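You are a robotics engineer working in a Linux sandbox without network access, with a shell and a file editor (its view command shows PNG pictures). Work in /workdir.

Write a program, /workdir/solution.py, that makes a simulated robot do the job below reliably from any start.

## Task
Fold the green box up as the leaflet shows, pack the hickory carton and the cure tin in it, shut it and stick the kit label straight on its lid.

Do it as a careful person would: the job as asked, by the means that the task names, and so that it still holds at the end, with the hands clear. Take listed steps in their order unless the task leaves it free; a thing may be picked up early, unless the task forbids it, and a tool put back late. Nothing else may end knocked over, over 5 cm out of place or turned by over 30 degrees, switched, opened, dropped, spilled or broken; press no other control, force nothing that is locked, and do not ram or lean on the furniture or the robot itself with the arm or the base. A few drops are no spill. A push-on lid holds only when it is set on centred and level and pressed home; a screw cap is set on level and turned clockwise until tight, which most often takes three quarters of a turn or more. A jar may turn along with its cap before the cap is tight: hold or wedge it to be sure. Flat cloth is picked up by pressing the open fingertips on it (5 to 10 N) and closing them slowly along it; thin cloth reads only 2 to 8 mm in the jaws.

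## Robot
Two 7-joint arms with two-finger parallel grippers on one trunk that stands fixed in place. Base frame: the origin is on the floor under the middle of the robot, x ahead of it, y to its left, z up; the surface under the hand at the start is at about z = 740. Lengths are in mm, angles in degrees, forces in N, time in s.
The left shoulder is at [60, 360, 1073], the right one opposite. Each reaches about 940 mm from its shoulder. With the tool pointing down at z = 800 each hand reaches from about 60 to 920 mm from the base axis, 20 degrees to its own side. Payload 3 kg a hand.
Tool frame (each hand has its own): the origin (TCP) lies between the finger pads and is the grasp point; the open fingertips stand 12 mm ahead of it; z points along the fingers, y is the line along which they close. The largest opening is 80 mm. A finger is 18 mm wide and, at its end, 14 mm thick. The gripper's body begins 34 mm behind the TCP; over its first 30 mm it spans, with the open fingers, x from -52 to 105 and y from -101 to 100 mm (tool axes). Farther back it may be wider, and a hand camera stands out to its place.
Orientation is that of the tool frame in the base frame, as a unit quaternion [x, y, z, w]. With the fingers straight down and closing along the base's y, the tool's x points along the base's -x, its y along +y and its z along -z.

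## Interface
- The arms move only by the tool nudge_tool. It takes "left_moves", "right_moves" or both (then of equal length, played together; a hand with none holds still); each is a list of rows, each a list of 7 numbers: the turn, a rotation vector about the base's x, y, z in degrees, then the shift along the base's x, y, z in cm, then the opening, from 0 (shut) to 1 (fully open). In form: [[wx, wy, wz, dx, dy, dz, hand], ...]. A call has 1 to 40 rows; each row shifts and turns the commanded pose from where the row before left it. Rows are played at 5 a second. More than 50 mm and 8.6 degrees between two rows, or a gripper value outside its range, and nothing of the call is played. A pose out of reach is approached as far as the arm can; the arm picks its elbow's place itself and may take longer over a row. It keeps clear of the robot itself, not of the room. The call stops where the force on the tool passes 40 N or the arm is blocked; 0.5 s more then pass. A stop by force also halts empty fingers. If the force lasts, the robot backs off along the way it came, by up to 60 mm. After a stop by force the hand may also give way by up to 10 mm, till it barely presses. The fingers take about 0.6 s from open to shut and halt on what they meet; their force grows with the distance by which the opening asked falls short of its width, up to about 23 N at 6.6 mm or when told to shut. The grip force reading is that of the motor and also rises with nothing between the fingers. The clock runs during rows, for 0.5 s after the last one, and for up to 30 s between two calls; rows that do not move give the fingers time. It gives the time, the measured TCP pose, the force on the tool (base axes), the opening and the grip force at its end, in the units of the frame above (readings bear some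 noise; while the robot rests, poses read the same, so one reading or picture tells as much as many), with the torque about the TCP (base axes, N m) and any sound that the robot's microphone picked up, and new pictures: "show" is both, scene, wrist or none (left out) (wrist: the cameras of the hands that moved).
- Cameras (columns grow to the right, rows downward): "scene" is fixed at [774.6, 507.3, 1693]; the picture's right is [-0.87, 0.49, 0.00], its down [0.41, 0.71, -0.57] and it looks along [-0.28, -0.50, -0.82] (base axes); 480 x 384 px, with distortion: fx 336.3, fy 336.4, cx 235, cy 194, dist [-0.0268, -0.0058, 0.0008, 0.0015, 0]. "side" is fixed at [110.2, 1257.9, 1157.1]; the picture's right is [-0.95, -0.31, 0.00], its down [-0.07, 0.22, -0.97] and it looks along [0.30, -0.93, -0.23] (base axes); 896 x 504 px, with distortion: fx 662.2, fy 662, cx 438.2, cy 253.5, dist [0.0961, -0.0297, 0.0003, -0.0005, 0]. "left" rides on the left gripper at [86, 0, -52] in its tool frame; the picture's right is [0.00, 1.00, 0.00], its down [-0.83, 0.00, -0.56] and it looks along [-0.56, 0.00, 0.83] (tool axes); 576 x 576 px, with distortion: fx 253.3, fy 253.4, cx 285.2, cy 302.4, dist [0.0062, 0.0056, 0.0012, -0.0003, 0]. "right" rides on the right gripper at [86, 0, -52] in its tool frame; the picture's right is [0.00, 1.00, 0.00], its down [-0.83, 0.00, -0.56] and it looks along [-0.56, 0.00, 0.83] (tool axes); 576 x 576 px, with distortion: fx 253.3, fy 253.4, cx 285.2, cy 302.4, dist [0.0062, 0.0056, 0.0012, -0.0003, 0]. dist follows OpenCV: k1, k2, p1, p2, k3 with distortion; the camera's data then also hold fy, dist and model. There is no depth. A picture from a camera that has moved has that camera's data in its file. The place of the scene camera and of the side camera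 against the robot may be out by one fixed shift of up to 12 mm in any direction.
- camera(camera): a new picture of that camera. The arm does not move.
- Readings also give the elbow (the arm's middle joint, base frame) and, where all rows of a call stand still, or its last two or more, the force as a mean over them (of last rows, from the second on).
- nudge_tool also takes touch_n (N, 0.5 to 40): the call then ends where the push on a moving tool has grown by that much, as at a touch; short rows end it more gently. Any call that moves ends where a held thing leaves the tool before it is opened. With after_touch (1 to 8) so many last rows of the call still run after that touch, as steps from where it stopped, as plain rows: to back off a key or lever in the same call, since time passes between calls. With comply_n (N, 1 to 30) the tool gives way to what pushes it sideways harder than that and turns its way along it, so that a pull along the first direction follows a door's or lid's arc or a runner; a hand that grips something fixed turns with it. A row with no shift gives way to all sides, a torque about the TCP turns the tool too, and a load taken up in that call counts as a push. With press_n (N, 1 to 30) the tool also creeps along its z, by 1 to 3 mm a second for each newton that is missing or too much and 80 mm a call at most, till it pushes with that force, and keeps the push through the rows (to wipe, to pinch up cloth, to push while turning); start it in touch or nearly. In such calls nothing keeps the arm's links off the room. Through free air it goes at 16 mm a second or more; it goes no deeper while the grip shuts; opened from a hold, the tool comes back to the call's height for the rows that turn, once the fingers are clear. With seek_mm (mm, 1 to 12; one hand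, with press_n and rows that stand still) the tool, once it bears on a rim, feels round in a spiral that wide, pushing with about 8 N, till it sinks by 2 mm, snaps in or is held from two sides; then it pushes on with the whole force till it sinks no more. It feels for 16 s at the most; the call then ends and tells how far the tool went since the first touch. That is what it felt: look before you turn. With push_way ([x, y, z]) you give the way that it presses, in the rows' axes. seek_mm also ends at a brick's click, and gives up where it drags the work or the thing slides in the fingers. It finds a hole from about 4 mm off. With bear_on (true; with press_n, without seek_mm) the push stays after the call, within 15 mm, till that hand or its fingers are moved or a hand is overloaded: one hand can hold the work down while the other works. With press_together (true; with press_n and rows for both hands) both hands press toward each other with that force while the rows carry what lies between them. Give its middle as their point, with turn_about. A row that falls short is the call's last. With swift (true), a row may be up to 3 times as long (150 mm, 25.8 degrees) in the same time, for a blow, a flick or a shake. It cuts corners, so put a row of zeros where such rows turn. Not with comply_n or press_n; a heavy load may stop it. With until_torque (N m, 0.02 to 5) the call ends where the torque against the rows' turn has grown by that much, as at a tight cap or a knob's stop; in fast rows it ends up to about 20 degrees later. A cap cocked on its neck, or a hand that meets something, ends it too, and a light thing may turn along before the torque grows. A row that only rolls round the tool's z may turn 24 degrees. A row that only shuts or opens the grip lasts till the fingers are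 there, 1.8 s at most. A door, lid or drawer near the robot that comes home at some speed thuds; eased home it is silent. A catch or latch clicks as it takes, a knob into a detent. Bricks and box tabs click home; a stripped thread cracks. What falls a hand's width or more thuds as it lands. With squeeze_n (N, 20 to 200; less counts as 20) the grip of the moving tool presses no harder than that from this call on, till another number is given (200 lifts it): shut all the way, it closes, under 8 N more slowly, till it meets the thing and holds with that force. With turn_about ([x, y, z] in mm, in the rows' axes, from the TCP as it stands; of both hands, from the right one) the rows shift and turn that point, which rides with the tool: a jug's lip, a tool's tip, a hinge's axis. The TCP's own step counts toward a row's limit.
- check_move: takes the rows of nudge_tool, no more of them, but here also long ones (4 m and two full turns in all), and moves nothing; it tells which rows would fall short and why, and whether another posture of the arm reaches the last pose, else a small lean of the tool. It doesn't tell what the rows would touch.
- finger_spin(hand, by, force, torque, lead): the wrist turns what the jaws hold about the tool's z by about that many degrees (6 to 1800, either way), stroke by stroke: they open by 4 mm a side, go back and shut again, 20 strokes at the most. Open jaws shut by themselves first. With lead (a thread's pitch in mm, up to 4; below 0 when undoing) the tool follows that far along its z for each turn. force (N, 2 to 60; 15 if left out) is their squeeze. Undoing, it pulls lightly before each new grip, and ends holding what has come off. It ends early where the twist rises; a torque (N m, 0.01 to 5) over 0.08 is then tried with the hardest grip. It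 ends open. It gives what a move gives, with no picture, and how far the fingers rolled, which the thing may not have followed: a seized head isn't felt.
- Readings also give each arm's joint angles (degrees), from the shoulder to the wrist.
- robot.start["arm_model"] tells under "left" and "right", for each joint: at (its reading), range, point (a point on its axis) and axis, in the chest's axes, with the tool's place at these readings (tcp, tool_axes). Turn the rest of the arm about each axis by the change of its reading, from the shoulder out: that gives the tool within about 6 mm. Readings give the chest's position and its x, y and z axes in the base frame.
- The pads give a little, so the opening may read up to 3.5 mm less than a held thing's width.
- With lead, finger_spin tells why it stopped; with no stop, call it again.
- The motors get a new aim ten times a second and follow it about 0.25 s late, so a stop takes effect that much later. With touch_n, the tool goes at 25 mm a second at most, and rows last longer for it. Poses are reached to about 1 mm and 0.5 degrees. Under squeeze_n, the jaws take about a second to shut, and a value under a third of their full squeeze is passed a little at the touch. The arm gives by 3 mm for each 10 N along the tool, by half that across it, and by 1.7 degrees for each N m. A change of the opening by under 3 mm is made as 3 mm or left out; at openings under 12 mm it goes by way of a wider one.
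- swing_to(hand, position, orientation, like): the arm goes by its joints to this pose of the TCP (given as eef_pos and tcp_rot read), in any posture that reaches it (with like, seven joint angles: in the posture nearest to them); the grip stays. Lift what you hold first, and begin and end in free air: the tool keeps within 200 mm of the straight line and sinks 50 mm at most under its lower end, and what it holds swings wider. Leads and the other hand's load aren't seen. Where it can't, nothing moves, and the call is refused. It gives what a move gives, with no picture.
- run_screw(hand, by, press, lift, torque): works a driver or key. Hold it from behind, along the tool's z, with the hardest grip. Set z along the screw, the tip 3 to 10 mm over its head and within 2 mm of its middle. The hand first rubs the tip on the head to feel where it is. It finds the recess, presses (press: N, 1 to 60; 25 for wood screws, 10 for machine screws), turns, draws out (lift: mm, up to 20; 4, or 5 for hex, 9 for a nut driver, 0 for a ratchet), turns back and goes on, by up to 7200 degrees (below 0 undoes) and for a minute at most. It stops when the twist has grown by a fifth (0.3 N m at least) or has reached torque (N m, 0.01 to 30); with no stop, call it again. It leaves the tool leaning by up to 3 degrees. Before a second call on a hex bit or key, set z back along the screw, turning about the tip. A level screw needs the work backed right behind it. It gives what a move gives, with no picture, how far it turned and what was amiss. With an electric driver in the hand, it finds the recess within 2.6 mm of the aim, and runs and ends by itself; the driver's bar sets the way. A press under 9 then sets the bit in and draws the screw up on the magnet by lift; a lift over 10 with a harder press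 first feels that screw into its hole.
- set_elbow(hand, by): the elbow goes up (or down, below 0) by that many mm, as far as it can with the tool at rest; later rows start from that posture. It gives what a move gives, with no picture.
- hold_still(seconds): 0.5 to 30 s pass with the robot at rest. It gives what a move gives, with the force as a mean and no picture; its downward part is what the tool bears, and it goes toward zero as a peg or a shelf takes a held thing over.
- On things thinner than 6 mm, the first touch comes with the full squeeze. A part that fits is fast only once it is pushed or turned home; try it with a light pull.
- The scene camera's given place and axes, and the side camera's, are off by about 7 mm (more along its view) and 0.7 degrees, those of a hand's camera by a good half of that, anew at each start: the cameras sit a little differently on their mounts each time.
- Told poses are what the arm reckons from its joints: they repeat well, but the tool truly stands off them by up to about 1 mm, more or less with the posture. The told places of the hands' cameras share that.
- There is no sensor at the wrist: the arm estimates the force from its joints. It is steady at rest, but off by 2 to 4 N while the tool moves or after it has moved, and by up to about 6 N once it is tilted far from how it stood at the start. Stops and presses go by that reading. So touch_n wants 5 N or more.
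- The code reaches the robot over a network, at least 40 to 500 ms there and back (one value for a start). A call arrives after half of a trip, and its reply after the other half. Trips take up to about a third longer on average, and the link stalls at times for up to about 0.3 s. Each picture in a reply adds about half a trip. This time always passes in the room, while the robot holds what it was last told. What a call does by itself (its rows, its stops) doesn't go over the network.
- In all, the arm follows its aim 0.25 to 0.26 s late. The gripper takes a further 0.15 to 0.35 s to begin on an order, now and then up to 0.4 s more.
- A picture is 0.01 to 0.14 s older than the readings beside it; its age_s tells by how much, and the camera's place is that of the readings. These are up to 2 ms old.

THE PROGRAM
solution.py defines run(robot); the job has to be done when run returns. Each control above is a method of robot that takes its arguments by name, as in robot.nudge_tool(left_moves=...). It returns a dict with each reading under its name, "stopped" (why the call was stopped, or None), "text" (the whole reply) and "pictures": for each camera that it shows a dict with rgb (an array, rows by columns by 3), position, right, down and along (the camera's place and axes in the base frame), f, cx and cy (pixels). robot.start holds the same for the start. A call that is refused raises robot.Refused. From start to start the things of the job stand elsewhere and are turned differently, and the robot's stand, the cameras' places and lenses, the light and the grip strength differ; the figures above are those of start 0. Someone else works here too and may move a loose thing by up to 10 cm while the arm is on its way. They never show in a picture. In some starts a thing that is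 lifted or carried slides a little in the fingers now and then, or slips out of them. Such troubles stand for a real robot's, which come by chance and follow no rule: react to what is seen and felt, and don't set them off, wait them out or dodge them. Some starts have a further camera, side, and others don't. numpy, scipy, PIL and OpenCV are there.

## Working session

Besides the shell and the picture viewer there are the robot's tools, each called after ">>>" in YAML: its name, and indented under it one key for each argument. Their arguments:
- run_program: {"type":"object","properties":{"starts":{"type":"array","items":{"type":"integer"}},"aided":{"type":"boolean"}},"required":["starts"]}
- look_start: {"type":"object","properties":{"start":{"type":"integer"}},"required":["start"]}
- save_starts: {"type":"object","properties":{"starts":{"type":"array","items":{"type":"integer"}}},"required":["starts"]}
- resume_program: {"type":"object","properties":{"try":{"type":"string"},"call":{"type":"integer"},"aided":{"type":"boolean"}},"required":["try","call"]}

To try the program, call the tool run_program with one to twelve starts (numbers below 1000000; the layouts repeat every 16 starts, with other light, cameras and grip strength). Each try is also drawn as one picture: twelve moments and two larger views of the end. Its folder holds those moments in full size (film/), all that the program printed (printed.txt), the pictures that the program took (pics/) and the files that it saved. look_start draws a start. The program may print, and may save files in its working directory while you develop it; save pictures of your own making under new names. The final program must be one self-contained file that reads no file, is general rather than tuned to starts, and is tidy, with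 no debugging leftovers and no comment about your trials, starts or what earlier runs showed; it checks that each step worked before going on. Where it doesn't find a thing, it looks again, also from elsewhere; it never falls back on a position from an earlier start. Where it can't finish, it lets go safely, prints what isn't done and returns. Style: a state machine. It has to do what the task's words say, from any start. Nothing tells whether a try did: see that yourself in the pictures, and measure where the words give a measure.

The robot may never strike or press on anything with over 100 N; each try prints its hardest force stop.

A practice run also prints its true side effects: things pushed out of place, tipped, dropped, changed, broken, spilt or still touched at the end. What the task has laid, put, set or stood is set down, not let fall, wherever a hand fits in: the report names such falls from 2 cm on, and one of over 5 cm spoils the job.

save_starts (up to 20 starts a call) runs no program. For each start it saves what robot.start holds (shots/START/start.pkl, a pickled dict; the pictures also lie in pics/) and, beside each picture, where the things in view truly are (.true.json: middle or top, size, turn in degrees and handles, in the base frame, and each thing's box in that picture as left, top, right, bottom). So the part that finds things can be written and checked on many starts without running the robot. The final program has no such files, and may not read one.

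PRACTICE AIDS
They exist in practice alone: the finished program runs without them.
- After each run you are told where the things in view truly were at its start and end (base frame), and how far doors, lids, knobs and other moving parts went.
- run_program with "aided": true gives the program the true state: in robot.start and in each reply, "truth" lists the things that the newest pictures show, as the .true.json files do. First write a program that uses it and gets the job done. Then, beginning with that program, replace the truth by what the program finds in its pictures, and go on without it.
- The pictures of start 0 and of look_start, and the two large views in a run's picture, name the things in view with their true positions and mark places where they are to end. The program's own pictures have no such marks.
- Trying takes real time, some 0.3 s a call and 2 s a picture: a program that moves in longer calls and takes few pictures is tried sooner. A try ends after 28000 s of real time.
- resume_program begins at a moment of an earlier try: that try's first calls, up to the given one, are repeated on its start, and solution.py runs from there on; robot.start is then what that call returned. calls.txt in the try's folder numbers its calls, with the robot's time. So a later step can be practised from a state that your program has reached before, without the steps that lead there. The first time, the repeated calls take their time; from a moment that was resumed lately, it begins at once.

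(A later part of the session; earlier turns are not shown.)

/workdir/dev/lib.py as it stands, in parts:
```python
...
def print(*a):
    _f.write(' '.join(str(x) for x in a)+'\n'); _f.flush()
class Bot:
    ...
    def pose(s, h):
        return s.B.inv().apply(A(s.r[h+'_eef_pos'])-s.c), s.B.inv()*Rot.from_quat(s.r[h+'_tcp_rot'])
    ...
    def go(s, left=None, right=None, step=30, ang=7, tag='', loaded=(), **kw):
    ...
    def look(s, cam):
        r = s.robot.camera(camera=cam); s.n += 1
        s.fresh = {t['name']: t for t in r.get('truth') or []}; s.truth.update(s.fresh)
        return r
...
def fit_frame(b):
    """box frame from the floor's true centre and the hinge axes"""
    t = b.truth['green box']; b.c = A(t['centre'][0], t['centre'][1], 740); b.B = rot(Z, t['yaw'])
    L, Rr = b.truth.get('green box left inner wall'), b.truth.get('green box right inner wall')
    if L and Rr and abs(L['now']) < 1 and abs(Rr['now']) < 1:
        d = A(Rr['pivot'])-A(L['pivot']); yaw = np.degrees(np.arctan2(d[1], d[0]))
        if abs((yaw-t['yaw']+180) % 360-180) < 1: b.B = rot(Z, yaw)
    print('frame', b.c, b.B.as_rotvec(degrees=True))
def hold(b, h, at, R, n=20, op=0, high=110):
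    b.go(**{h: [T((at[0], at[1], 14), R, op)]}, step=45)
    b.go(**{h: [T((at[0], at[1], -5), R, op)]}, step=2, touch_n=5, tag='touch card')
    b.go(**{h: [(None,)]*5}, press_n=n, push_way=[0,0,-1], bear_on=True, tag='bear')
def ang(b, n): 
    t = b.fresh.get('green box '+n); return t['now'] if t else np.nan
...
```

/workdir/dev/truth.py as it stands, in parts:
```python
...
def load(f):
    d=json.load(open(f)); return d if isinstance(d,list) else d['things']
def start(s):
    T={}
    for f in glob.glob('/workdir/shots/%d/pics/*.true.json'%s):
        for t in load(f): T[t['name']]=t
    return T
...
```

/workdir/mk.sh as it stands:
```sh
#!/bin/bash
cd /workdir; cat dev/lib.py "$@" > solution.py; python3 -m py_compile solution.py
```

```bash
cd /workdir; cat dev/e18.py; cat dev/truth.py dev/rect.py dev/mont.py; ls shots/13 shots/13/pics; python3 -c "
import json;d=json.load(open('shots/13/pics/000_scene.true.json'));print(json.dumps(d)[:6000])"
```

```text
def run(robot):
    b = Bot(robot); b.c = A(562,101,740); b.B = rot(Z,-84)
    U = 30
    R0 = frame(-Z, -Y); toe = A(-9,0,0)
    def P(a, r, t=1.5): return A(U, -66.6-r*cosd(a)-t*sind(a), 1.5+r*sind(a)-t*cosd(a))
    b.go(right=[E(P(30,68), R0, toe), E(P(15,80), R0, toe), E(P(15,90), R0, toe)], step=10, tag='off')
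    RL = rot(X,-35)*frame(-Z, -Y)
    b.go(left=[T((-25,25,30), RL, 0), T((-40,55,30), RL, 1)])
    hold(b, 'left', (-40,55), RL, 20, op=1)
    b.go(right=[E(P(6,70), R0, toe), E(P(8,60), R0, toe)]+[E(P(a,56), R0, toe) for a in (20,30,40,50,60)], step=10, tag='arc')
    for top in (90, 120, 150, 174):
        b.go(right=[E(P(a,54), R0, toe) for a in range(60,top+1,6)], step=10, tag='to %d' % top)
        b.go(right=[(None,)]*3, tag='still')
        b.go(right=[E(P(a,54), R0, toe) for a in range(top-6,top//2-15,-6)], step=10, tag='back')
    b.look('side')
import json,glob
def load(f):
    d=json.load(open(f)); return d if isinstance(d,list) else d['things']
def start(s):
    T={}
    for f in glob.glob('/workdir/shots/%d/pics/*.true.json'%s):
        for t in load(f): T[t['name']]=t
    return T
if __name__=='__main__':
    for s in range(16):
        T=start(s)
        g=lambda n: ('(%4d,%4d,%3d y%4d)'%(*T[n]['centre'],T[n]['yaw'])) if n in T else '-'
        print(s, 'box',g('green box'),'carton',g('hickory carton'),'tin',g('cure tin'),'label',g('kit label'),'feeder',g('label feeder'), 'side' if glob.glob('shots/%d/pics/*side.png'%s) else '')
    print([k for k in T])
import numpy as np, cv2, pickle, json, sys
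def project(c, P):
    d = np.asarray(P, float)-np.array(c['position']); z = d@np.array(c['along']); zz = np.where(z > 1, z, np.nan)
    x = d@np.array(c['right'])/zz; y = d@np.array(c['down'])/zz
    k1,k2,p1,p2,k3 = c['dist']; r2 = x*x+y*y; r2 = np.where(r2 < 3.5, r2, np.nan); g = 1+k1*r2+k2*r2**2+k3*r2**3
    return np.stack([c['f']*(x*g+2*p1*x*y+p2*(r2+2*x*x))+c['cx'], c['fy']*(y*g+p1*(r2+2*y*y)+2*p2*x*y)+c['cy']], -1)
def top(c, xr=(100,1100), yr=(-800,900), s=2.5, z=740):
    X, Y = np.meshgrid(np.arange(xr[1], xr[0], -s), np.arange(yr[1], yr[0], -s), indexing='ij')
    uv = np.nan_to_num(project(c, np.stack([X, Y, np.full_like(X, z)], -1)), nan=-9).astype(np.float32)
    return cv2.remap(np.ascontiguousarray(c['rgb']), uv[...,0], uv[...,1], cv2.INTER_LINEAR)
if __name__ == '__main__':
    ims = []
    for k in range(16):
        s = pickle.load(open('/workdir/shots/%d/start.pkl'%k,'rb')); im = top(s['pictures']['scene'], s=3.4).copy()
        for x in range(200,1100,200): cv2.line(im,(0,int((1100-x)/3.4)),(8,int((1100-x)/3.4)),(255,255,0),1); cv2.putText(im,str(x),(10,int((1100-x)/3.4)+3),0,0.3,(255,255,0))
        for y in range(-600,900,200):
            cv2.putText(im,str(y),(int((900-y)/3.4)-10,290),0,0.3,(255,255,0))
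            for x in range(200,1100,200): cv2.circle(im,(int((900-y)/3.4),int((1100-x)/3.4)),1,(255,0,0),-1)
        cv2.putText(im,str(k),(470,15),0,0.5,(255,255,0)); ims.append(im)
    cv2.imwrite('/workdir/tmp/a.png', np.vstack([np.hstack(ims[i:i+4]) for i in range(0,16,4)])[...,::-1])
import sys, glob
from PIL import Image, ImageDraw
# usage: mont.py cols size files...
cols=int(sys.argv[1]); sz=int(sys.argv[2]); fs=sys.argv[3:]
ims=[]
for f in fs:
    crop=None
    if '@' in f: f,c=f.split('@'); crop=tuple(map(int,c.split(',')))
    im=Image.open(f).convert('RGB')
    if crop: im=im.crop(crop)
    k=sz/im.size[0]; im=im.resize((sz,int(im.size[1]*k)),Image.LANCZOS)
    ImageDraw.Draw(im).text((3,3),f.split('/')[-1][:-4],fill=(255,255,0)); ims.append(im)
rows=[ims[i:i+cols] for i in range(0,len(ims),cols)]
H=[max(i.size[1] for i in r) for r in rows]
W=Image.new('RGB',(sz*min(cols,len(ims)),sum(H))); y=0
for r,h in zip(rows,H):
    for i,im in enumerate(r): W.paste(im,(i*sz,y))
    y+=h
W.save('/workdir/tmp/a.png')
shots/13:
pics
start.pkl

shots/13/pics:
000_left.json
000_left.png
000_left.true.json
000_right.json
000_right.png
000_right.true.json
000_scene.json
000_scene.png
000_scene.true.json
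000_side.json
000_side.png
000_side.true.json
{"time_s": 0.0, "things": [{"name": "green box", "centre": [557.0, 101.0, 741.0], "size": [216.0, 133.0, 3.0], "yaw": -84.0, "tilt": 0, "foot_top_z": [740.0, 743.0], "box": [217, 161, 293, 225]}, {"name": "hickory carton", "centre": [721.0, 413.0, 750.0], "size": [110.0, 52.0, 21.0], "yaw": -80.0, "tilt": 0, "foot_top_z": [740.0, 761.0], "box": [112, 222, 154, 266]}, {"name": "green box inside", "top": [561.0, 101.0, 743.0], "size": [172.0, 106.0], "yaw": -84.0}, {"name": "cure tin", "centre": [501.0, 439.0, 750.0], "size": [90.0, 54.0, 21.0], "yaw": 119.0, "tilt": 0, "foot_top_z": [740.0, 761.0], "box": [196, 269, 223, 307]}, {"name": "kit label", "centre": [673.0, -256.0, 815.0], "size": [76.0, 114.0, 0.0], "yaw": -63.0, "tilt": 0, "foot_top_z": [814.0, 816.0], "box": [286, 89, 295, 100]}, {"name": "green box right wall top", "centre": [577.0, -75.0, 741.0], "moves": "turns", "axis": [-0.99, -0.11, 0.0], "pivot": [577.0, -72.0, 741.0], "now": 0.0, "shut_open": [90.0, 0.0], "box": [257, 146, 300, 157]}, {"name": "green box right inner wall", "centre": [581.0, -110.0, 741.0], "handles": [[583.0, -134.0, 741.0]], "moves": "turns", "axis": [-0.99, -0.11, 0.0], "pivot": [577.0, -78.0, 741.0], "now": 0.0, "shut_open": [90.0, 0.0], "box": [258, 136, 305, 157]}, {"name": "green box right outer wall", "centre": [573.0, -40.0, 741.0], "moves": "turns", "axis": [-0.99, -0.11, 0.0], "pivot": [569.0, -7.0, 741.0], "now": 0.0, "shut_open": [90.0, 0.0], "box": [248, 147, 301, 172]}, {"name": "green box right front ear", "centre": [475.0, -44.0, 741.0], "handles": [[482.0, -68.0, 741.0]], "moves": "turns", "axis": [-0.99, -0.11, 0.0], "pivot": [470.0, -15.0, 741.0], "now": -0.0, "shut_open": [90.0, 0.0], "box": [294, 160, 318, 177]}, {"name":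 "green box right back ear", "centre": [669.0, -23.0, 741.0], "handles": [[668.0, -48.0, 741.0]], "moves": "turns", "axis": [-0.99, -0.11, 0.0], "pivot": [668.0, 7.0, 741.0], "now": 0.0, "shut_open": [90.0, 0.0], "box": [244, 148, 253, 160]}, {"name": "label feeder", "centre": [697.0, -245.0, 777.0], "size": [120.0, 118.0, 75.0], "yaw": -63.0, "tilt": 0, "foot_top_z": [740.0, 815.0], "box": [274, 99, 287, 124]}, {"name": "green box front wall", "centre": [459.0, 90.0, 741.0], "moves": "turns", "axis": [-0.11, 0.99, 0.0], "pivot": [491.0, 93.0, 741.0], "now": 0.0, "shut_open": [90.0, 0.0], "box": [268, 172, 316, 231]}, {"name": "green box back wall", "centre": [656.0, 111.0, 741.0], "moves": "turns", "axis": [0.11, -0.99, 0.0], "pivot": [624.0, 108.0, 741.0], "now": -0.0, "shut_open": [90.0, 0.0], "box": [193, 161, 241, 210]}, {"name": "green box left inner wall", "centre": [534.0, 311.0, 741.0], "handles": [[531.0, 336.0, 741.0]], "moves": "turns", "axis": [0.99, 0.11, 0.0], "pivot": [538.0, 280.0, 741.0], "now": 0.0, "shut_open": [90.0, 0.0], "box": [196, 229, 256, 263]}, {"name": "green box right lid wing", "centre": [767.0, 2.0, 741.0], "handles": [[784.0, -20.0, 741.0]], "moves": "turns", "axis": [-0.99, -0.11, 0.0], "pivot": [762.0, 26.0, 741.0], "now": 0.0, "shut_open": [90.0, 0.0], "box": [186, 139, 218, 156]}, {"name": "green box left wall top", "centre": [538.0, 276.0, 741.0], "moves": "turns", "axis": [0.99, 0.11, 0.0], "pivot": [538.0, 273.0, 741.0], "now": 0.0, "shut_open": [90.0, 0.0], "box": [207, 227, 257, 244]}]}
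```

```bash
cd /workdir; python3 dev/mont.py 2 800 start0/pics/000_scene.png start0/pics/000_side.png start0/pics/000_left.png start0/pics/000_right.png; ls tmp pics | head -80
```

```text
pics:

tmp:
a.png
b.png
geom.py
scenes.png
```

View /workdir/tmp/a.png

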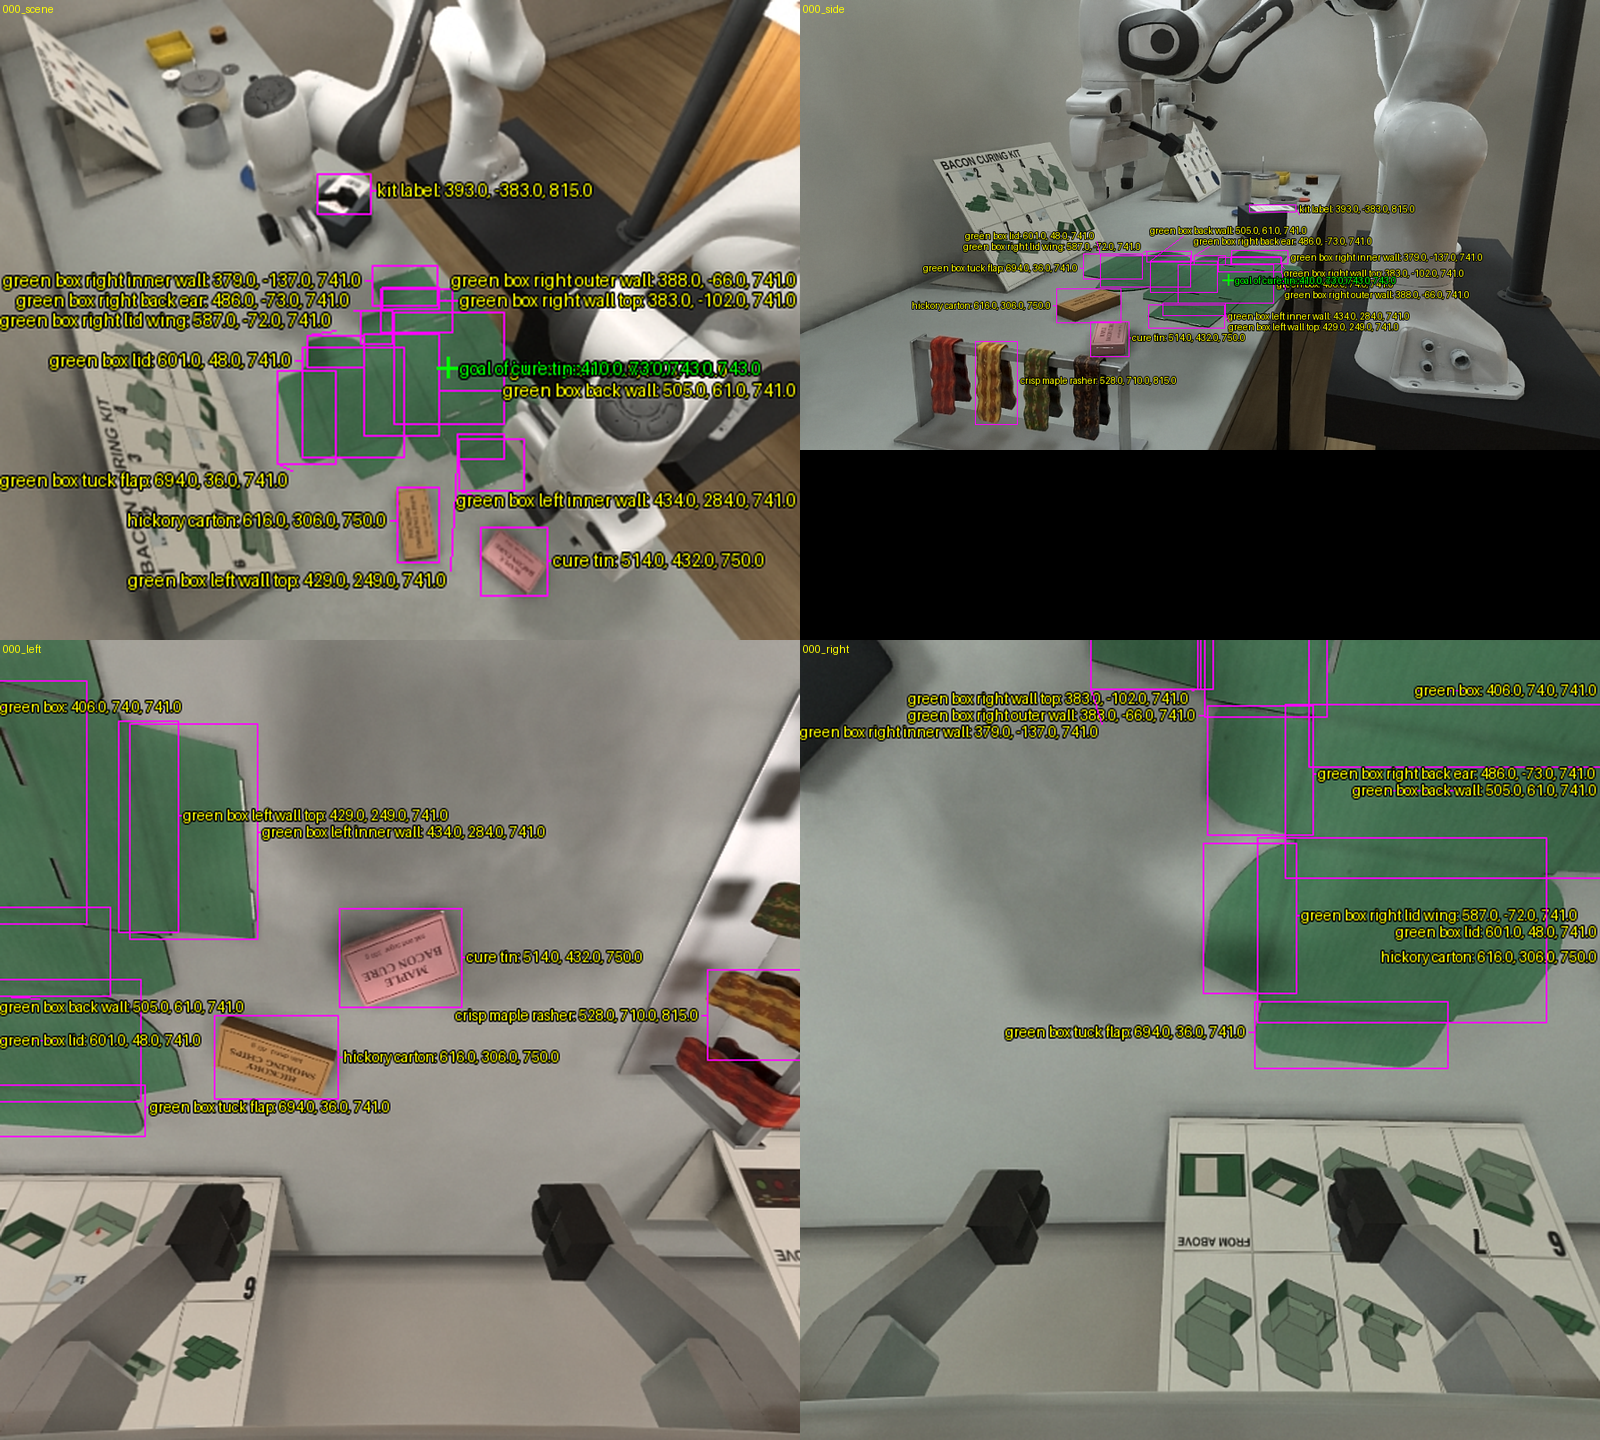

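```bash
cd /workdir; cat tmp/geom.py | head -60; cat dev/e16.py; echo ------; cat dev/e17.py; echo -----; cat dev/e12.py; python3 -c "
import pickle;s=pickle.load(open('shots/13/start.pkl','rb'));print(s['arm_model']['left']);print(s['arm_model']['right']);print(s['text'][:1500])"
```

```text
import json, numpy as np, collections, cv2
from PIL import Image
acc=collections.defaultdict(list)
for i in range(16):
    T={}
    for c in ['scene','left','right','side']:
        for t in json.load(open(f'shots/{i}/pics/000_{c}.true.json'))['things']: T.setdefault(t['name'],t)
    b=T['green box']; c=np.array(b['centre'][:2])
    # refine yaw from axes
    yaw=np.radians(b['yaw'])
    R=np.array([[np.cos(yaw),-np.sin(yaw)],[np.sin(yaw),np.cos(yaw)]])
    for n,t in T.items():
        if 'moves' in t:
            f=lambda p:R.T@(np.array(p[:2])-c)
            acc[n].append(np.r_[f(t['pivot']),f(t['centre']),f(t['handles'][0]) if 'handles' in t else [0,0],R.T@np.array(t['axis'][:2]),t['pivot'][2]])
        if n=='green box inside': acc[n].append(R.T@(np.array(t['top'][:2])-c))
for n in sorted(acc): print(n,len(acc[n]),np.round(np.mean(acc[n],0),1))
cam=json.load(open('runs/002_start3/pics/009_right.json'))
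im=np.array(Image.open('runs/002_start3/pics/009_right.png').convert('RGB'))
yaw=np.radians(-120); s=2.5
us=np.arange(-270,270,1/s); vs=np.arange(340,-160,-1/s)
U,V=np.meshgrid(us,vs)
P=np.stack([435+U*np.cos(yaw)-V*np.sin(yaw),110+U*np.sin(yaw)+V*np.cos(yaw),743+0*U],-1)-cam['position']
x=P@cam['right']/(P@cam['along']); y=P@cam['down']/(P@cam['along'])
k1,k2,p1,p2,k3=cam['dist']; r2=x*x+y*y; d=1+k1*r2+k2*r2*r2
xd=x*d+2*p1*x*y+p2*(r2+2*x*x); yd=y*d+p1*(r2+2*y*y)+2*p2*x*y
out=cv2.remap(im,(xd*cam['f']+cam['cx']).astype('f4'),(yd*cam['fy']+cam['cy']).astype('f4'),cv2.INTER_CUBIC)
for u in range(-250,251,50):
    cv2.line(out,(int((u+270)*s),0),(int((u+270)*s),out.shape[0]),(255,255,0),1); cv2.putText(out,str(u),(int((u+270)*s),12),0,0.5,(255,255,0))
for v in range(-150,341,50):
    cv2.line(out,(0,int((340-v)*s)),(out.shape[1],int((340-v)*s)),(255,255,0),1); cv2.putText(out,str(v),(0,int((340-v)*s)),0,0.5,(255,255,0))
Image.fromarray(out).save('tmp/a.png')
def run(robot):
    b = Bot(robot); b.c = A(560,95,740); b.B = rot(Z,-83.2)
    R = frame(-Z,-X)
    for u, z in ((-98,95),(-102,102),(-106,110),(-112,120),(-120,135),(-130,150)):
        b.go(left=[T((u,0,z), R)], step=4, tag='up')
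    b.go(left=[(None,)]*40, tag='still')
    b.look('side')
    b.go(left=[(None,)]*40, tag='still')
------
def run(robot):
    b = Bot(robot); b.c = A(557,101,740); b.B = rot(Z,-83.8)
    U = -25
    R0 = rot(Z,20)*frame(-Z, -Y)
    toe = max((A(-9,s*14,0) for s in (1,-1)), key=lambda t: R0.apply(t)[1])
    vh = -66.6+1
    P = lambda a, r: A(U, vh-r*cosd(a), 0.6+r*sind(a))
    b.go(right=[E(P(0,72)+5*Z, R0, toe), E(P(0,70), R0, toe)], step=5, tag='near')
    b.go(right=[E(P(0,57), R0, toe), (None,)], step=4, tag='push')
    for a in (3,6,9,12,16,20,25,30,40,50):
        b.go(right=[E(P(a,57), R0, toe)], step=3, loaded=['right'], tag='arc')
        if ang(b,'front wall') < a/3-1: break
    b.look('side')
-----
def run(robot):
    b = Bot(robot); b.c = A(557,101,740); b.B = rot(Z,-83.8)
    U = -25
    R0 = frame(-Z, -Y)
    toe = A(-9,0,0)
    vh = -66.6+1
    P = lambda a, r: A(U, vh-r*cosd(a), 0.6+r*sind(a))
    RA = lambda a: rot(X,-a)*R0
    b.go(right=[E(P(0,69)+2*Z, RA(4), toe), E(P(0,68), RA(4), toe)], tag='near')
    b.go(right=[E(P(0,58), RA(4), toe), (None,)], step=4, tag='push')
    b.go(right=[E(P(a,57), RA(a+4), toe) for a in (2,4)], loaded=['right'], tag='arc')
    b.go(right=[E(P(a,57), RA(a+4), toe) for a in (6,8)], loaded=['right'], tag='arc')
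    b.go(right=[E(P(a,57), RA(a+4), toe) for a in (10,12)], loaded=['right'], tag='arc')
    b.go(right=[E(P(8,72), R0, toe), E(P(0,72), R0, toe)], loaded=['right'], tag='off')
    b.go(right=[E(P(0,57), R0, toe), (None,)], step=4, tag='push')
    for a0 in (0, 10, 20, 30):
        b.go(right=[E(P(a,57), R0, toe) for a in (a0+5,a0+10)], loaded=['right'], tag='arc')
    b.look('side')
{'at': [2.42, -26.13, 1.33, 146.38, 0.66, 59.77, 3.28], 'range': [[-164.0, 164.0], [-99.0, 99.0], [-164.0, 164.0], [6.0, 174.0], [-164.0, 164.0], [-33.0, 179.0], [-209.0, 119.0]], 'point': [[60.0, 360.0, 0.0], [60.0, 360.0, 0.0], [-79.0, 365.9, 283.7], [-5.1, 360.8, 320.0], [367.5, 338.5, 197.8], [367.5, 338.5, 197.8], [455.3, 333.5, 90.8]], 'axis': [[0.0, 0.0, -1.0], [0.0422, 0.9991, 0.0], [0.44, -0.0186, -0.8978], [0.063, 0.998, 0.0102], [-0.8624, 0.0493, 0.5038], [0.0572, 0.9984, 0.0003], [0.0003, -0.0003, 1.0]], 'slides': [False, False, False, False, False, False, False], 'tcp': [455.2, 333.6, -9.2], 'tool_axes': [[-1.0, 0.0001, 0.0003], [0.0001, 1.0, 0.0003], [-0.0003, 0.0003, -1.0]]}
{'at': [26.08, 8.82, 2.91, 120.66, -0.6, 50.52, 29.36], 'range': [[-164.0, 164.0], [-99.0, 99.0], [-164.0, 164.0], [6.0, 174.0], [-164.0, 164.0], [-33.0, 179.0], [-209.0, 119.0]], 'point': [[60.0, -360.0, 0.0], [60.0, -360.0, 0.0], [103.5, -338.7, 312.3], [174.8, -299.2, 299.6], [479.4, -129.0, 119.2], [479.4, -129.0, 119.2], [556.1, -85.9, 12.3]], 'axis': [[0.0, 0.0, 1.0], [-0.4396, 0.8982, 0.0], [0.1377, 0.0674, 0.9882], [-0.4841, 0.875, 0.0078], [0.6731, 0.3781, -0.6356], [-0.49, 0.8717, -0.0003], [0.0004, -0.0002, -1.0]], 'slides': [False, False, False, False, False, False, False], 'tcp': [556.2, -85.9, -87.7], 'tool_axes': [[-1.0, 0.0003, -0.0004], [0.0003, 1.0, -0.0002], [0.0004, -0.0002, -1.0]]}
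time_s: 0.0
left_eef_pos: [455.1, 333.8, 1063.9]
left_tcp_rot: [0.0, 1.0, 0.0, 0.0]
left_force: [0.0, 0.0, 0.0]
left_wrist_torque: [0.0, 0.0, 0.0]
left_finger_gap: 80.0
left_finger_force: 0.1
left_joint angles: [2.4, -26.1, 1.3, 146.4, 0.7, 59.8, 3.3]
left_elbow: [-4.9, 361.1, 1393.0]
right_eef_pos: [556.2, -85.6, 985.3]
right_tcp_rot: [0.0, 1.0, 0.0, 0.0]
right_force: [0.0, 0.0, 0.0]
right_wrist_torque: [0.0, 0.0, 0.0]
right_finger_gap: 80.0
right_finger_force: 0.1
right_joint angles: [26.1, 8.8, 2.9, 120.7, -0.6, 50.5, 29.4]
right_elbow: [174.9, -299.0, 1373.1]
chest position: [-0.1, -0.0, 1073.1]
chest axes: [[1.0, 0.0004, 0.0], [-0.0004, 1.0, 0.0], [0.0, 0.0, 1.0]]
```

```bash
cd /workdir; for r in 018 019 027; do echo == $r; cut -c1-220 runs/${r}_start13/log.txt | head -32; done; ls runs/027_start13 runs/027_start13/film
```

```text
== 018
frame [557.0 101.0 740.0] [-0.0 -0.0 -83.8]
#1  t=3 | l tip[-24.8 25.9 120.7] F[0.2 -0.6 -0.1] M[109 -11 -109] g0.0/16 | r tip[-24.5 -150.4 119.6] F[-1.0 -0.6 -0.7] M[180 -100 -9] g0.0/12 ## - box [0.0 0.0 1.0] yaw -84 tilt 0
#2  t=5 | l tip[-25.3 24.9 13.9] F[1.3 -0.1 2.3] M[339 254 -69] g0.0/16 ## - box [0.0 0.0 1.0] yaw -84 tilt 0
#3 touch card t=7 | l tip[-25.1 25.1 7.5] F[1.4 0.9 3.4] M[280 80 0] g0.0/17 TOUCH ## - box [0.1 1.0 1.0] yaw -84 tilt 0
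#4 bear t=9 | l tip[-25.1 25.1 7.2] F[-2.2 -5.9 21.5] M[186 140 9] g0.0/16 ## - box [1.1 0.9 1.0] yaw -84 tilt 0
#5  t=10 | r tip[-24.7 -146.6 8.0] F[-1.2 0.5 -0.2] M[18 -102 -9] g0.0/12 ## - box [1.1 0.9 1.0] yaw -84 tilt 0
#6 touch table t=12 | r tip[-24.7 -147.3 0.6] F[-2.1 0.3 -0.1] M[-3 -120 129] g0.0/12 TOUCH ## - box [1.1 0.9 1.0] yaw -84 tilt 0
#7 edge t=13 | r tip[-25.6 -145.7 0.6] F[-1.1 0.5 -0.8] M[-62 -113 159] g0.0/12 ## - box [1.1 0.9 1.0] yaw -84 tilt 0
#8 touch edge t=15 | r tip[-25.5 -144.1 0.7] F[-0.8 -0.4 -0.7] M[15 -41 89] g0.0/11 TOUCH ## - box [1.1 0.9 1.0] yaw -84 tilt 0
[44.2, 38.5, 8.2, 116.3, -10.7, 25.9, 54.0] [12.0, 47.1, 9.0, 95.4, 7.0, 65.2, 21.7]
#9 push t=16 | r tip[-24.3 -139.4 0.5] F[-0.3 -0.2 0.5] M[-101 -9 69] g0.0/12 ## - box [1.1 0.9 1.0] yaw -84 tilt 0
#10 arc t=18 | r tip[-24.5 -138.6 13.1] F[-1.3 0.5 -0.4] M[-78 -71 29] g0.0/12 ## - box [1.1 0.9 1.0] yaw -84 tilt 0
#11 arc t=19 | r tip[-25.1 -135.1 25.5] F[-0.4 0.0 -0.9] M[26 -33 19] g0.0/12 ## - box [1.1 0.9 1.0] yaw -84 tilt 0
#12 arc t=21 | r tip[-25.2 -127.6 35.9] F[-1.9 -0.5 -0.7] M[108 -293 119] g0.0/11 ## - box [1.1 0.9 1.0] yaw -84 tilt 0
== 019
#1 near t=15 | r tip[-24.6 -140.3 0.9] F[-1.0 -0.6 -0.6] M[-1 -200 0] g0.0/12 ## - box [1.1 0.9 1.0] yaw -84 tilt 0
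#2 push t=16 | r tip[-24.5 -138.6 0.4] F[0.0 -3.6 -0.1] M[29 -3 49] g0.0/12 ## - box [1.2 1.9 1.0] yaw -84 tilt 0
#3 push t=18 | r tip[-25.4 -137.1 0.3] F[-2.4 -7.1 0.6] M[0 -100 89] g0.0/12 ## - box [1.3 2.9 1.0] yaw -84 tilt 0
#4 push t=20 | r tip[-25.5 -135.5 0.4] F[-1.5 -10.3 1.8] M[-9 -89 79] g0.0/12 ## - box [0.5 5.0 1.0] yaw -84 tilt 0
#5 arc t=21 | r tip[-25.2 -135.3 2.9] F[-1.2 -8.3 -2.2] M[-169 -82 29] g0.0/12 ## F=2.5 box [0.5 5.0 1.0] yaw -84 tilt 0
#6 arc t=23 | r tip[-24.8 -129.7 11.8] F[-1.6 0.1 0.0] M[22 -163 59] g0.0/12 ## F=0.9 box [0.5 5.0 1.0] yaw -84 tilt 0
#7 arc t=24 | r tip[-24.9 -127.3 24.6] F[-1.6 -0.5 0.0] M[86 -39 19] g0.0/12 ## F=0.9 box [0.5 5.0 1.0] yaw -84 tilt 0
#8 arc t=26 | r tip[-25.0 -121.4 34.9] F[-1.1 0.7 -1.8] M[-29 -87 49] g0.0/12 ## F=0.9 box [0.5 5.0 1.0] yaw -84 tilt 0
== 027
#1 near t=15 | r tip[-34.6 -149.0 0.5] F[-1.7 0.3 0.7] M[25 -133 119] g0.0/12 ## - box [1.1 0.9 1.0] yaw -84 tilt 0
#2 push t=17 | r tip[-36.0 -139.6 0.4] F[0.4 -9.1 1.4] M[-4 -39 -39] g0.0/12 ## - box [0.4 4.0 1.0] yaw -84 tilt 0
#3 arc t=18 | r tip[-36.0 -139.1 1.6] F[0.1 -9.0 -0.7] M[-120 -87 -89] g0.0/11 ## F=1.0 box [0.4 4.0 1.0] yaw -84 tilt 0
#4 arc t=19 | r tip[-36.0 -139.0 4.4] F[-0.2 -8.5 -1.0] M[-101 -9 -49] g0.0/12 ## F=3.4 box [0.4 4.0 1.0] yaw -84 tilt 0
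#5 arc t=20 | r tip[-36.1 -138.3 7.2] F[-1.3 -6.2 -2.1] M[-184 -30 -129] g0.0/12 ## F=6.2 box [0.4 4.0 1.0] yaw -84 tilt 0
#6 arc t=22 | r tip[-36.0 -138.0 10.7] F[-1.6 -7.6 -3.2] M[-149 -84 -9] g0.0/12 ## F=9.0 box [0.4 4.0 1.0] yaw -84 tilt 0
#7 arc t=23 | r tip[-36.0 -137.2 14.0] F[-0.4 -7.7 -2.3] M[-203 -18 9] g0.0/12 ## F=12.2 box [0.4 4.0 2.0] yaw -84 tilt 0
#8 arc t=24 | r tip[-36.1 -136.4 17.6] F[-1.6 -8.5 -2.5] M[-89 9 0] g0.0/12 ## F=15.4 box [0.4 4.0 2.0] yaw -84 tilt 0
#9 arc t=26 | r tip[-35.7 -134.6 22.3] F[-2.1 -8.4 -2.3] M[-103 -210 -99] g0.0/12 ## F=19.5 box [0.5 5.0 2.0] yaw -84 tilt 0
#10 arc t=27 | r tip[-35.7 -132.7 27.2] F[-3.1 -8.7 -2.1] M[-100 -180 -29] g0.0/12 ## F=24.3 box [0.5 5.0 1.0] yaw -84 tilt 0
#11 arc t=29 | r tip[-35.9 -127.2 35.6] F[-0.0 -10.3 -0.2] M[-263 -112 -59] g0.0/12 ## F=33.2 box [0.5 5.0 1.0] yaw -84 tilt 0
#12 arc t=30 | r tip[-35.9 -119.3 44.9] F[0.5 -10.7 4.1] M[-71 -283 -39] g0.0/12 ## F=44.2 box [0.5 5.0 1.0] yaw -84 tilt 0
runs/027_start13:
calls.txt
film
film.png
log.txt
pics
printed.txt
solution.py

runs/027_start13/film:
00_12s.png
01_12s.png
02_18s.png
03_18s.png
04_18s.png
05_24s.png
06_24s.png
07_30s.png
08_30s.png
09_30s.png
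10_31s.png
11_31s.png
```

```bash
cd /workdir; cat > dev/kin.py <<'EOF'
"""offline arm + hand + box model"""
import numpy as np, pickle
from scipy.spatial.transform import Rotation as Rot
np.set_printoptions(precision=1, suppress=True, linewidth=200)
A = lambda *a: np.array(a if len(a) > 1 else a[0], float)
unit = lambda v: A(v)/np.linalg.norm(v)
def frame(z, x):
    z = unit(z); x = A(x); x = unit(x - z*(x@z)); return Rot.from_matrix(np.c_[x, np.cross(z, x), z])
def rot(axis, deg): return Rot.from_rotvec(unit(axis)*deg, degrees=True)
X, Y, Z = np.eye(3)
sind = lambda a: np.sin(np.radians(a)); cosd = lambda a: np.cos(np.radians(a))
M = pickle.load(open('/workdir/shots/13/start.pkl','rb'))['arm_model']
def rod(a, t):
    K = np.array([[0,-a[2],a[1]],[a[2],0,-a[0]],[-a[1],a[0],0]]); return np.eye(3)+np.sin(t)*K+(1-np.cos(t))*K@K
def fk(h, q):
    m = M[h]; R = np.eye(3); p = np.zeros(3); ax = []; pts = []
    for i in range(7):
        a = unit(m['axis'][i]); o = A(m['point'][i]); ax.append(R@a); pts.append(R@o+p+A(0,0,1073))
        Q = rod(a, np.radians(q[i]-m['at'][i])); p = p+R@(o-Q@o); R = R@Q
    return R@A(m['tcp'])+p+A(0,0,1073), R@A(m['tool_axes']).T, A(ax), A(pts)
def ik(h, p, R, q0=None, n=60):
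    m = M[h]; lim = A(m['range']); q = A(m['at'] if q0 is None else q0); mid = lim.mean(1); half = (lim[:,1]-lim[:,0])/2
    for k in range(n):
        t, Q, ax, pts = fk(h, q)
        e = np.r_[(p-t)/300, Rot.from_matrix(R.as_matrix()@Q.T).as_rotvec()]
        J = np.vstack([np.cross(ax, t-pts).T/300, ax.T])
        Ji = J.T@np.linalg.inv(J@J.T+1e-3*np.eye(6))
        g = -((q-mid)/half)**7*0.5; g[2] -= q[2]/400
        dq = Ji@e+(np.eye(7)-np.linalg.pinv(J)@J)@g*(k < n-10)
        dq *= min(1, 0.3/np.abs(dq).max()) if np.abs(dq).max() else 1
        q = np.clip(q+np.degrees(dq), lim[:,0], lim[:,1])
    t, Q, ax, pts = fk(h, q)
    err = np.linalg.norm(p-t)+5*np.degrees(Rot.from_matrix(R.as_matrix()@Q.T).magnitude())
    mar = np.minimum(q-lim[:,0], lim[:,1]-q); mar[3] = min(q[3]-27, 174-q[3])
    return q, err, mar, pts
def cuboid(x, y, z, s=6):
    g = [np.linspace(a, b, max(2, int((b-a)/s)+1)) for a, b in (x, y, z)]
    P = np.stack(np.meshgrid(*g, indexing='ij'), -1); m = np.zeros(P.shape[:3], bool)
    m[[0,-1]] = 1; m[:,[0,-1]] = 1; m[:,:,[0,-1]] = 1
    return P[m]
def cyl(r, z0, z1):
    return A([[r*np.cos(a), r*np.sin(a), z] for a in np.linspace(0, 2*np.pi, 40) for z in np.arange(z0, z1, 8)])
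def hand(gap):
    """point clouds, tool axes from the fingertips' middle"""
    return {'f+': cuboid((-9,9),(gap/2,gap/2+14),(-46,0),4), 'f-': cuboid((-9,9),(-gap/2-14,-gap/2),(-46,0),4),
      'body': cuboid((-31,31),(-101,100),(-112,-46)), 'block': cuboid((-52,-31),(-17,17),(-112,-54)),
      'cam': np.r_[cuboid((80,106),(-14,14),(-80,-50)), cuboid((31,86),(-6,6),(-100,-75))], 'wrist': cyl(50,-290,-112)}
PAN = {'floor': (None, None, None, [(-108,-66.6),(108,-66.6),(108,66.6),(-108,66.6)]),
 'F': ('floor', (0,-66.6), -X, [(-105,-66.6),(105,-66.6),(105,-131.6),(-105,-131.6)]),
 'B': ('floor', (0,66.6), X, [(-105,66.6),(105,66.6),(105,131.6),(-105,131.6)]),
 'lid': ('B', (0,131.6), X, [(-97,131.6),(97,131.6),(97,261),(-97,261)]),
 'tuck': ('lid', (0,261), X, [(-95,261),(95,261),(95,300),(80,320),(-80,320),(-95,300)])}
for s, n in ((-1,'L'),(1,'R')):
    m = lambda P: [(s*u, v) for u, v in P]
    PAN[n+'O'] = ('floor', (s*108.2,0), -s*Y, m([(108.2,-68),(173.3,-68),(173.3,68),(108.2,68)]))
    PAN[n+'T'] = (n+'O', (s*173.3,0), -s*Y, m([(173.3,-66),(180.1,-66),(180.1,66),(173.3,66)]))
    PAN[n+'I'] = (n+'T', (s*180.1,0), -s*Y, m([(180.1,-64),(243,-61),(243,61),(180.1,64)]))
    PAN[n+'Fe'] = ('F', (s*105,0), -s*Y, m([(105,-70),(168,-70),(168,-118),(156,-128),(105,-130)]))
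    PAN[n+'Be'] = ('B', (s*105,0), -s*Y, m([(105,70),(168,70),(168,118),(156,128),(105,130)]))
    PAN[n+'w'] = ('lid', (s*97,0), -s*Y, m([(97,133),(120,141),(143,164),(154,190),(154,235),(97,255)]))
def panels(ang):
    T = {}
    for n, (par, o, ax, poly) in PAN.items():
        if par is None: T[n] = (np.eye(3), np.zeros(3)); continue
        R, p = T[par]; o = A(o[0], o[1], 1.5); Q = rod(ax, np.radians(ang.get(n, 0))); T[n] = (R@Q, p+R@(o-Q@o))
    return T
def pdist(P, poly):
    """distance of points (flat frame) from the 3 mm slab"""
    poly = A(poly); a = poly; b = np.roll(poly, -1, 0); d = b-a; q = P[:,None,:2]-a
    t = np.clip((q*d).sum(-1)/(d*d).sum(-1), 0, 1); e = np.linalg.norm(q-t[...,None]*d, axis=-1).min(1)
    cr = d[:,0]*q[...,1]-d[:,1]*q[...,0]; ins = (cr >= 0).all(1) | (cr <= 0).all(1)
    return np.hypot(np.where(ins, 0, e), P[:,2]-1.5)-1.5
def clear(tip, R, gap, ang, lim=12, skip=()):
    out = []; T = panels(ang)
    for k, C in hand(gap).items():
        P = R.apply(C)+tip
        if P[:,2].min() < lim and k[0] != 'f': out.append('%s-table %.0f' % (k, P[:,2].min()))
        for n, (Q, p) in T.items():
            if k[0] == 'f' and n in skip: continue
            d = pdist((P-p)@Q, PAN[n][3]).min()
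            if d < lim: out.append('%s-%s %.0f' % (k, n, d))
    return out
def handhand(a, b):
    from scipy.spatial import cKDTree
    P, Q = [R.apply(np.vstack(list(hand(g).values())))+t for t, R, g in (a, b)]
    return cKDTree(P).query(Q)[0].min(), np.linalg.norm(a[0]-a[1].apply([0,0,219])-b[0]+b[1].apply([0,0,219]))
def reach(h, path, x, y, yaw):
    """worst error and joint margin over a path of (tip, R) in the box frame"""
    B = rot(Z, yaw); q = None; worst = (99, 0); E = 0; zmin = 999
    for w in path:
        tip, R = w[:2]
        q, err, mar, pts = ik(h, B.apply(tip-R.apply([0,0,12]))+A(x,y,740), B*R, q, 80 if q is None else 25)
        E = max(E, err); worst = min(worst, (mar.min(), mar.argmin()+1)); zmin = min(zmin, pts[4,2]-740)
    return 'err%.0f m%.0f(j%d) wz%.0f' % (E, *worst, zmin)
EOF
cat > tmp/k1.py <<'EOF'
import sys; sys.path.insert(0,'/workdir/dev')
from kin import *
def show(name,h,path,poses):
    print('%-22s'%name,h[0],' | '.join(reach(h,path,*p) for p in poses))
for yaw in (-90,-75,-60):
    poses=[(x,130,yaw) for x in (410,470,520)]
    print('yaw',yaw)
    show('floor hold lean','left',[(A(-40,55,3),rot(X,-35)*frame(-Z,-Y))],poses)
    show('front lift','right',[(A(30,-140,0),rot(Z,20)*frame(-Z,-Y)),(A(30,-40,40),frame(-Z,-Y))],poses)
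    show('floor hold','right',[(A(0,0,3),frame(-Z,-Y))],poses)
    for u in (0,75):
      for l in (0,20):
        show('tuck u%d lean%d'%(u,l),'left',[(A(u,335,0),rot(X,-l)*frame(-Z,-Y)),(A(u,300,100),rot(X,-l)*frame(-Z,-Y))],poses)
    show('over top','left',[(A(40,66+235*cosd(a),235*sind(a)),frame(-Z,-Y)) for a in (40,70,100,120,145)],poses)
    for s,h in ((-1,'left'),(1,'right')):
        show('back ear',h,[(A(s*150,66+25,45),rot(Z,-s*a)*rot(Y,s*45)*frame(-Z,s*X)) for a in (0,)]+[(A(s*100,20,45),rot(Z,-s*a)*rot(Y,s*45)*frame(-Z,s*X)) for a in (30,60,80)],poses)
        show('flap ramp',h,[(A(s*240,0,5),rot(Y,s*40)*frame(-Z,-s*X))],poses)
        show('flap ramp camout',h,[(A(s*240,0,5),rot(Y,s*20)*frame(-Z,s*X))],poses)
EOF
python3 tmp/k1.py
```

```text
yaw -90
floor hold lean        l err0 m55(j4) wz232 | err0 m57(j2) wz232 | err0 m50(j2) wz232
front lift             r err0 m41(j4) wz219 | err0 m46(j4) wz219 | err0 m52(j4) wz219
floor hold             r err0 m60(j2) wz222 | err0 m55(j2) wz222 | err0 m51(j2) wz222
tuck u0 lean0          l err0 m42(j2) wz219 | err0 m26(j4) wz219 | err31 m3(j4) wz222
tuck u0 lean20         l err0 m7(j4) wz235 | err67 m6(j4) wz240 | err108 m-2(j4) wz244
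tuck u75 lean0         l err0 m37(j2) wz219 | err7 m3(j4) wz220 | err56 m-7(j4) wz224
tuck u75 lean20        l err24 m2(j4) wz236 | err85 m-1(j4) wz239 | err131 m-2(j4) wz245
over top               l err0 m9(j4) wz354 | err0 m16(j4) wz354 | err0 m23(j4) wz354
back ear               l err147 m0(j5) wz256 | err26 m0(j5) wz235 | err0 m3(j5) wz228
flap ramp              l err0 m26(j4) wz228 | err0 m35(j4) wz226 | err0 m43(j4) wz224
flap ramp camout       l err0 m21(j4) wz238 | err0 m29(j4) wz236 | err0 m37(j4) wz234
back ear               r err0 m12(j5) wz154 | err0 m13(j5) wz160 | err0 m15(j5) wz165
flap ramp              r err0 m31(j4) wz227 | err0 m39(j4) wz224 | err0 m46(j4) wz221
flap ramp camout       r err0 m22(j4) wz211 | err0 m37(j4) wz227 | err0 m44(j4) wz224
yaw -75
floor hold lean        l err0 m49(j4) wz231 | err0 m60(j2) wz231 | err0 m54(j2) wz230
front lift             r err0 m36(j4) wz219 | err0 m41(j4) wz219 | err0 m47(j4) wz219
floor hold             r err0 m60(j2) wz222 | err0 m55(j2) wz222 | err0 m51(j2) wz222
tuck u0 lean0          l err0 m48(j2) wz219 | err0 m37(j2) wz219 | err0 m7(j4) wz219
tuck u0 lean20         l err0 m36(j2) wz234 | err20 m1(j4) wz235 | err73 m-1(j4) wz239
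tuck u75 lean0         l err0 m42(j2) wz219 | err0 m23(j4) wz219 | err35 m2(j4) wz223
tuck u75 lean20        l err0 m14(j4) wz233 | err64 m-17(j4) wz237 | err106 m-2(j4) wz241
over top               l err0 m15(j4) wz354 | err0 m22(j4) wz354 | err0 m29(j4) wz354
back ear               l err433 m0(j1) wz192 | err73 m0(j5) wz170 | err23 m0(j5) wz170
flap ramp              l err0 m14(j4) wz229 | err0 m22(j4) wz228 | err0 m29(j4) wz227
flap ramp camout       l err0 m10(j4) wz238 | err0 m20(j4) wz238 | err0 m27(j4) wz236
back ear               r err0 m7(j5) wz180 | err0 m12(j5) wz190 | err0 m18(j5) wz198
flap ramp              r err0 m42(j4) wz223 | err0 m52(j4) wz219 | err0 m59(j2) wz216
flap ramp camout       r err0 m39(j4) wz230 | err0 m48(j4) wz226 | err0 m57(j4) wz224
yaw -60
floor hold lean        l err0 m42(j4) wz230 | err0 m54(j4) wz230 | err0 m58(j2) wz229
front lift             r err0 m33(j4) wz219 | err0 m39(j4) wz219 | err0 m45(j4) wz219
floor hold             r err0 m60(j2) wz222 | err0 m55(j2) wz222 | err0 m51(j2) wz222
tuck u0 lean0          l err0 m54(j2) wz219 | err0 m46(j2) wz219 | err0 m36(j2) wz219
tuck u0 lean20         l err0 m46(j2) wz233 | err0 m33(j4) wz233 | err20 m2(j4) wz234
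tuck u75 lean0         l err0 m48(j2) wz219 | err0 m37(j2) wz219 | err0 m3(j4) wz219
tuck u75 lean20        l err0 m38(j2) wz232 | err13 m6(j4) wz232 | err65 m-1(j4) wz234
over top               l err0 m21(j4) wz354 | err0 m29(j4) wz354 | err0 m36(j4) wz354
back ear               l err541 m0(j1) wz187 | err389 m0(j1) wz175 | err29 m0(j5) wz147
flap ramp              l err0 m4(j4) wz229 | err0 m11(j4) wz229 | err0 m18(j4) wz229
flap ramp camout       l err53 m0(j4) wz222 | err0 m4(j6) wz229 | err0 m20(j4) wz238
back ear               r err0 m11(j5) wz222 | err0 m15(j5) wz231 | err0 m20(j5) wz234
flap ramp              r err0 m59(j4) wz219 | err0 m54(j2) wz216 | err0 m48(j2) wz214
flap ramp camout       r err0 m52(j4) wz229 | err0 m59(j2) wz227 | err0 m53(j2) wz226
```

```bash
cd /workdir; cat > dev/s1.py <<'EOF'
H = {-1: 'left', 1: 'right'}
DOWN = frame(-Z, -Y)          # jaws along u, camera to the front
def OUT(s): return frame(-Z, s*X)   # jaws along v, camera outward
def up(b, hands, z=150):
    b.go(**{h: [(A(*b.pose(h)[0][:2], max(z, b.pose(h)[0][2])), None)] for h in hands}, step=40)
def drag(b, x, y, yaw):
    fit_frame(b); c0 = b.c.copy(); y0 = b.B.as_rotvec(degrees=True)[2]; turn = (yaw-y0+180) % 360-180
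    b.c = A(0,0,740); b.B = Rot.identity(); c0[2] = 0; c1 = A(x, y, 0)
    R = {-1: frame(-Z, Y), 1: frame(-Z, -Y)}
    def P(s, t, z): return c0+(c1-c0)*t+rot(Z, turn*(t-0.5)).apply([0, -s*112, z])
    b.go(**{H[s]: [T(P(s,0,120), R[s], 0), T(P(s,0,10), R[s], 0)] for s in H}, step=45)
    b.go(**{H[s]: [T(P(s,0,3), R[s], 0)] for s in H}, step=4, tag='near')
    b.go(**{H[s]: [(None,)]*4 for s in H}, press_n=8, tag='press')
    z = {s: b.tip(H[s])[2] for s in H}
    b.go(**{H[s]: [T(P(s,t,z[s]), R[s], 0) for t in np.linspace(0,1,7)[1:]] for s in H}, step=12, press_n=8, tag='drag')
    up(b, H.values(), 130); fit_frame(b)
def front(b):
    RL = rot(X,-35)*DOWN; U = 32
    R0 = rot(Z,20)*DOWN; toe = max((A(-9,s*14,0) for s in (1,-1)), key=lambda t: R0.apply(t)[1])
    b.go(left=[T((-20,75,100), RL, 1)], right=[T((U,-150,110), R0, 0)], step=45)
    hold(b, 'left', (-20,55), RL, 21, op=1)
    fit_frame(b)
    P = lambda a, r: A(U, -65.6-r*cosd(a), 0.6+r*sind(a))
    b.go(right=[E(P(0,72)+8*Z, R0, toe)], step=40)
    b.go(right=[E(P(0,70), R0, toe), E(P(0,57), R0, toe), (None,)], step=4, tag='push')
    b.go(right=[E(P(a,57), R0, toe) for a in range(3,51,3)], step=4, loaded=['right'], tag='arc')
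    Q = lambda a, r: A(U, -66.6-r*cosd(a)-1.5*sind(a), 1.5+r*sind(a)-1.5*cosd(a)); toe = A(-9,0,0)
    b.go(right=[E(Q(30,68), DOWN, toe), E(Q(15,80), DOWN, toe), E(Q(6,70), DOWN, toe)], step=10, tag='off')
    b.go(right=[E(Q(8,60), DOWN, toe)]+[E(Q(a,55), DOWN, toe) for a in range(20,139,7)], step=10, tag='over')
    b.go(right=[E(Q(a,55), DOWN, toe) for a in range(130,55,-12)]+[E(Q(60,120), DOWN, toe)], step=15, tag='back')
    b.go(left=[T((-20,70,130), RL, 1)], step=40, tag='free')
def back(b, U=40, inter=5):
    RH = rot(Y,12)*OUT(1)
    R0 = rot(Z,20)*DOWN; toe = min((A(9,s*14,0) for s in (1,-1)), key=lambda t: R0.apply(t)[1])
    b.go(left=[T((U,335,120), R0, 0)], right=[T((222,0,130), RH, 1)], step=45)
    hold(b, 'right', (222,0), RH, 20, op=1)
    fit_frame(b)
    P = lambda a, r: A(U, 66.6+r*cosd(a), 0.6+r*sind(a)); L = 253.4
    b.go(left=[E(P(0,L+7)+8*Z, R0, toe)], step=40)
    b.go(left=[E(P(0,L+6), R0, toe), E(P(0,L-inter), R0, toe), (None,)], step=4, tag='push')
    for a0 in range(0, 60, 10):
        b.go(left=[E(P(a,L-inter), R0, toe) for a in range(a0+2,a0+11,2)], step=10, loaded=['left'], tag='arc')
    for a0 in range(60, 140, 20):
        b.go(left=[E(P(a,np.interp(a,[60,85],[L-inter,L-28])), R0, toe) for a in range(a0+5,a0+21,5)], step=25, loaded=['left'], tag='arc')
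EOF
cat > dev/x.py <<'EOF'
def run(robot):
    b = Bot(robot)
    drag(b, 485, 100, -65)
    front(b)
    back(b)
    b.look('side')
EOF
./mk.sh dev/s1.py dev/x.py
```

```text
(no output)
```

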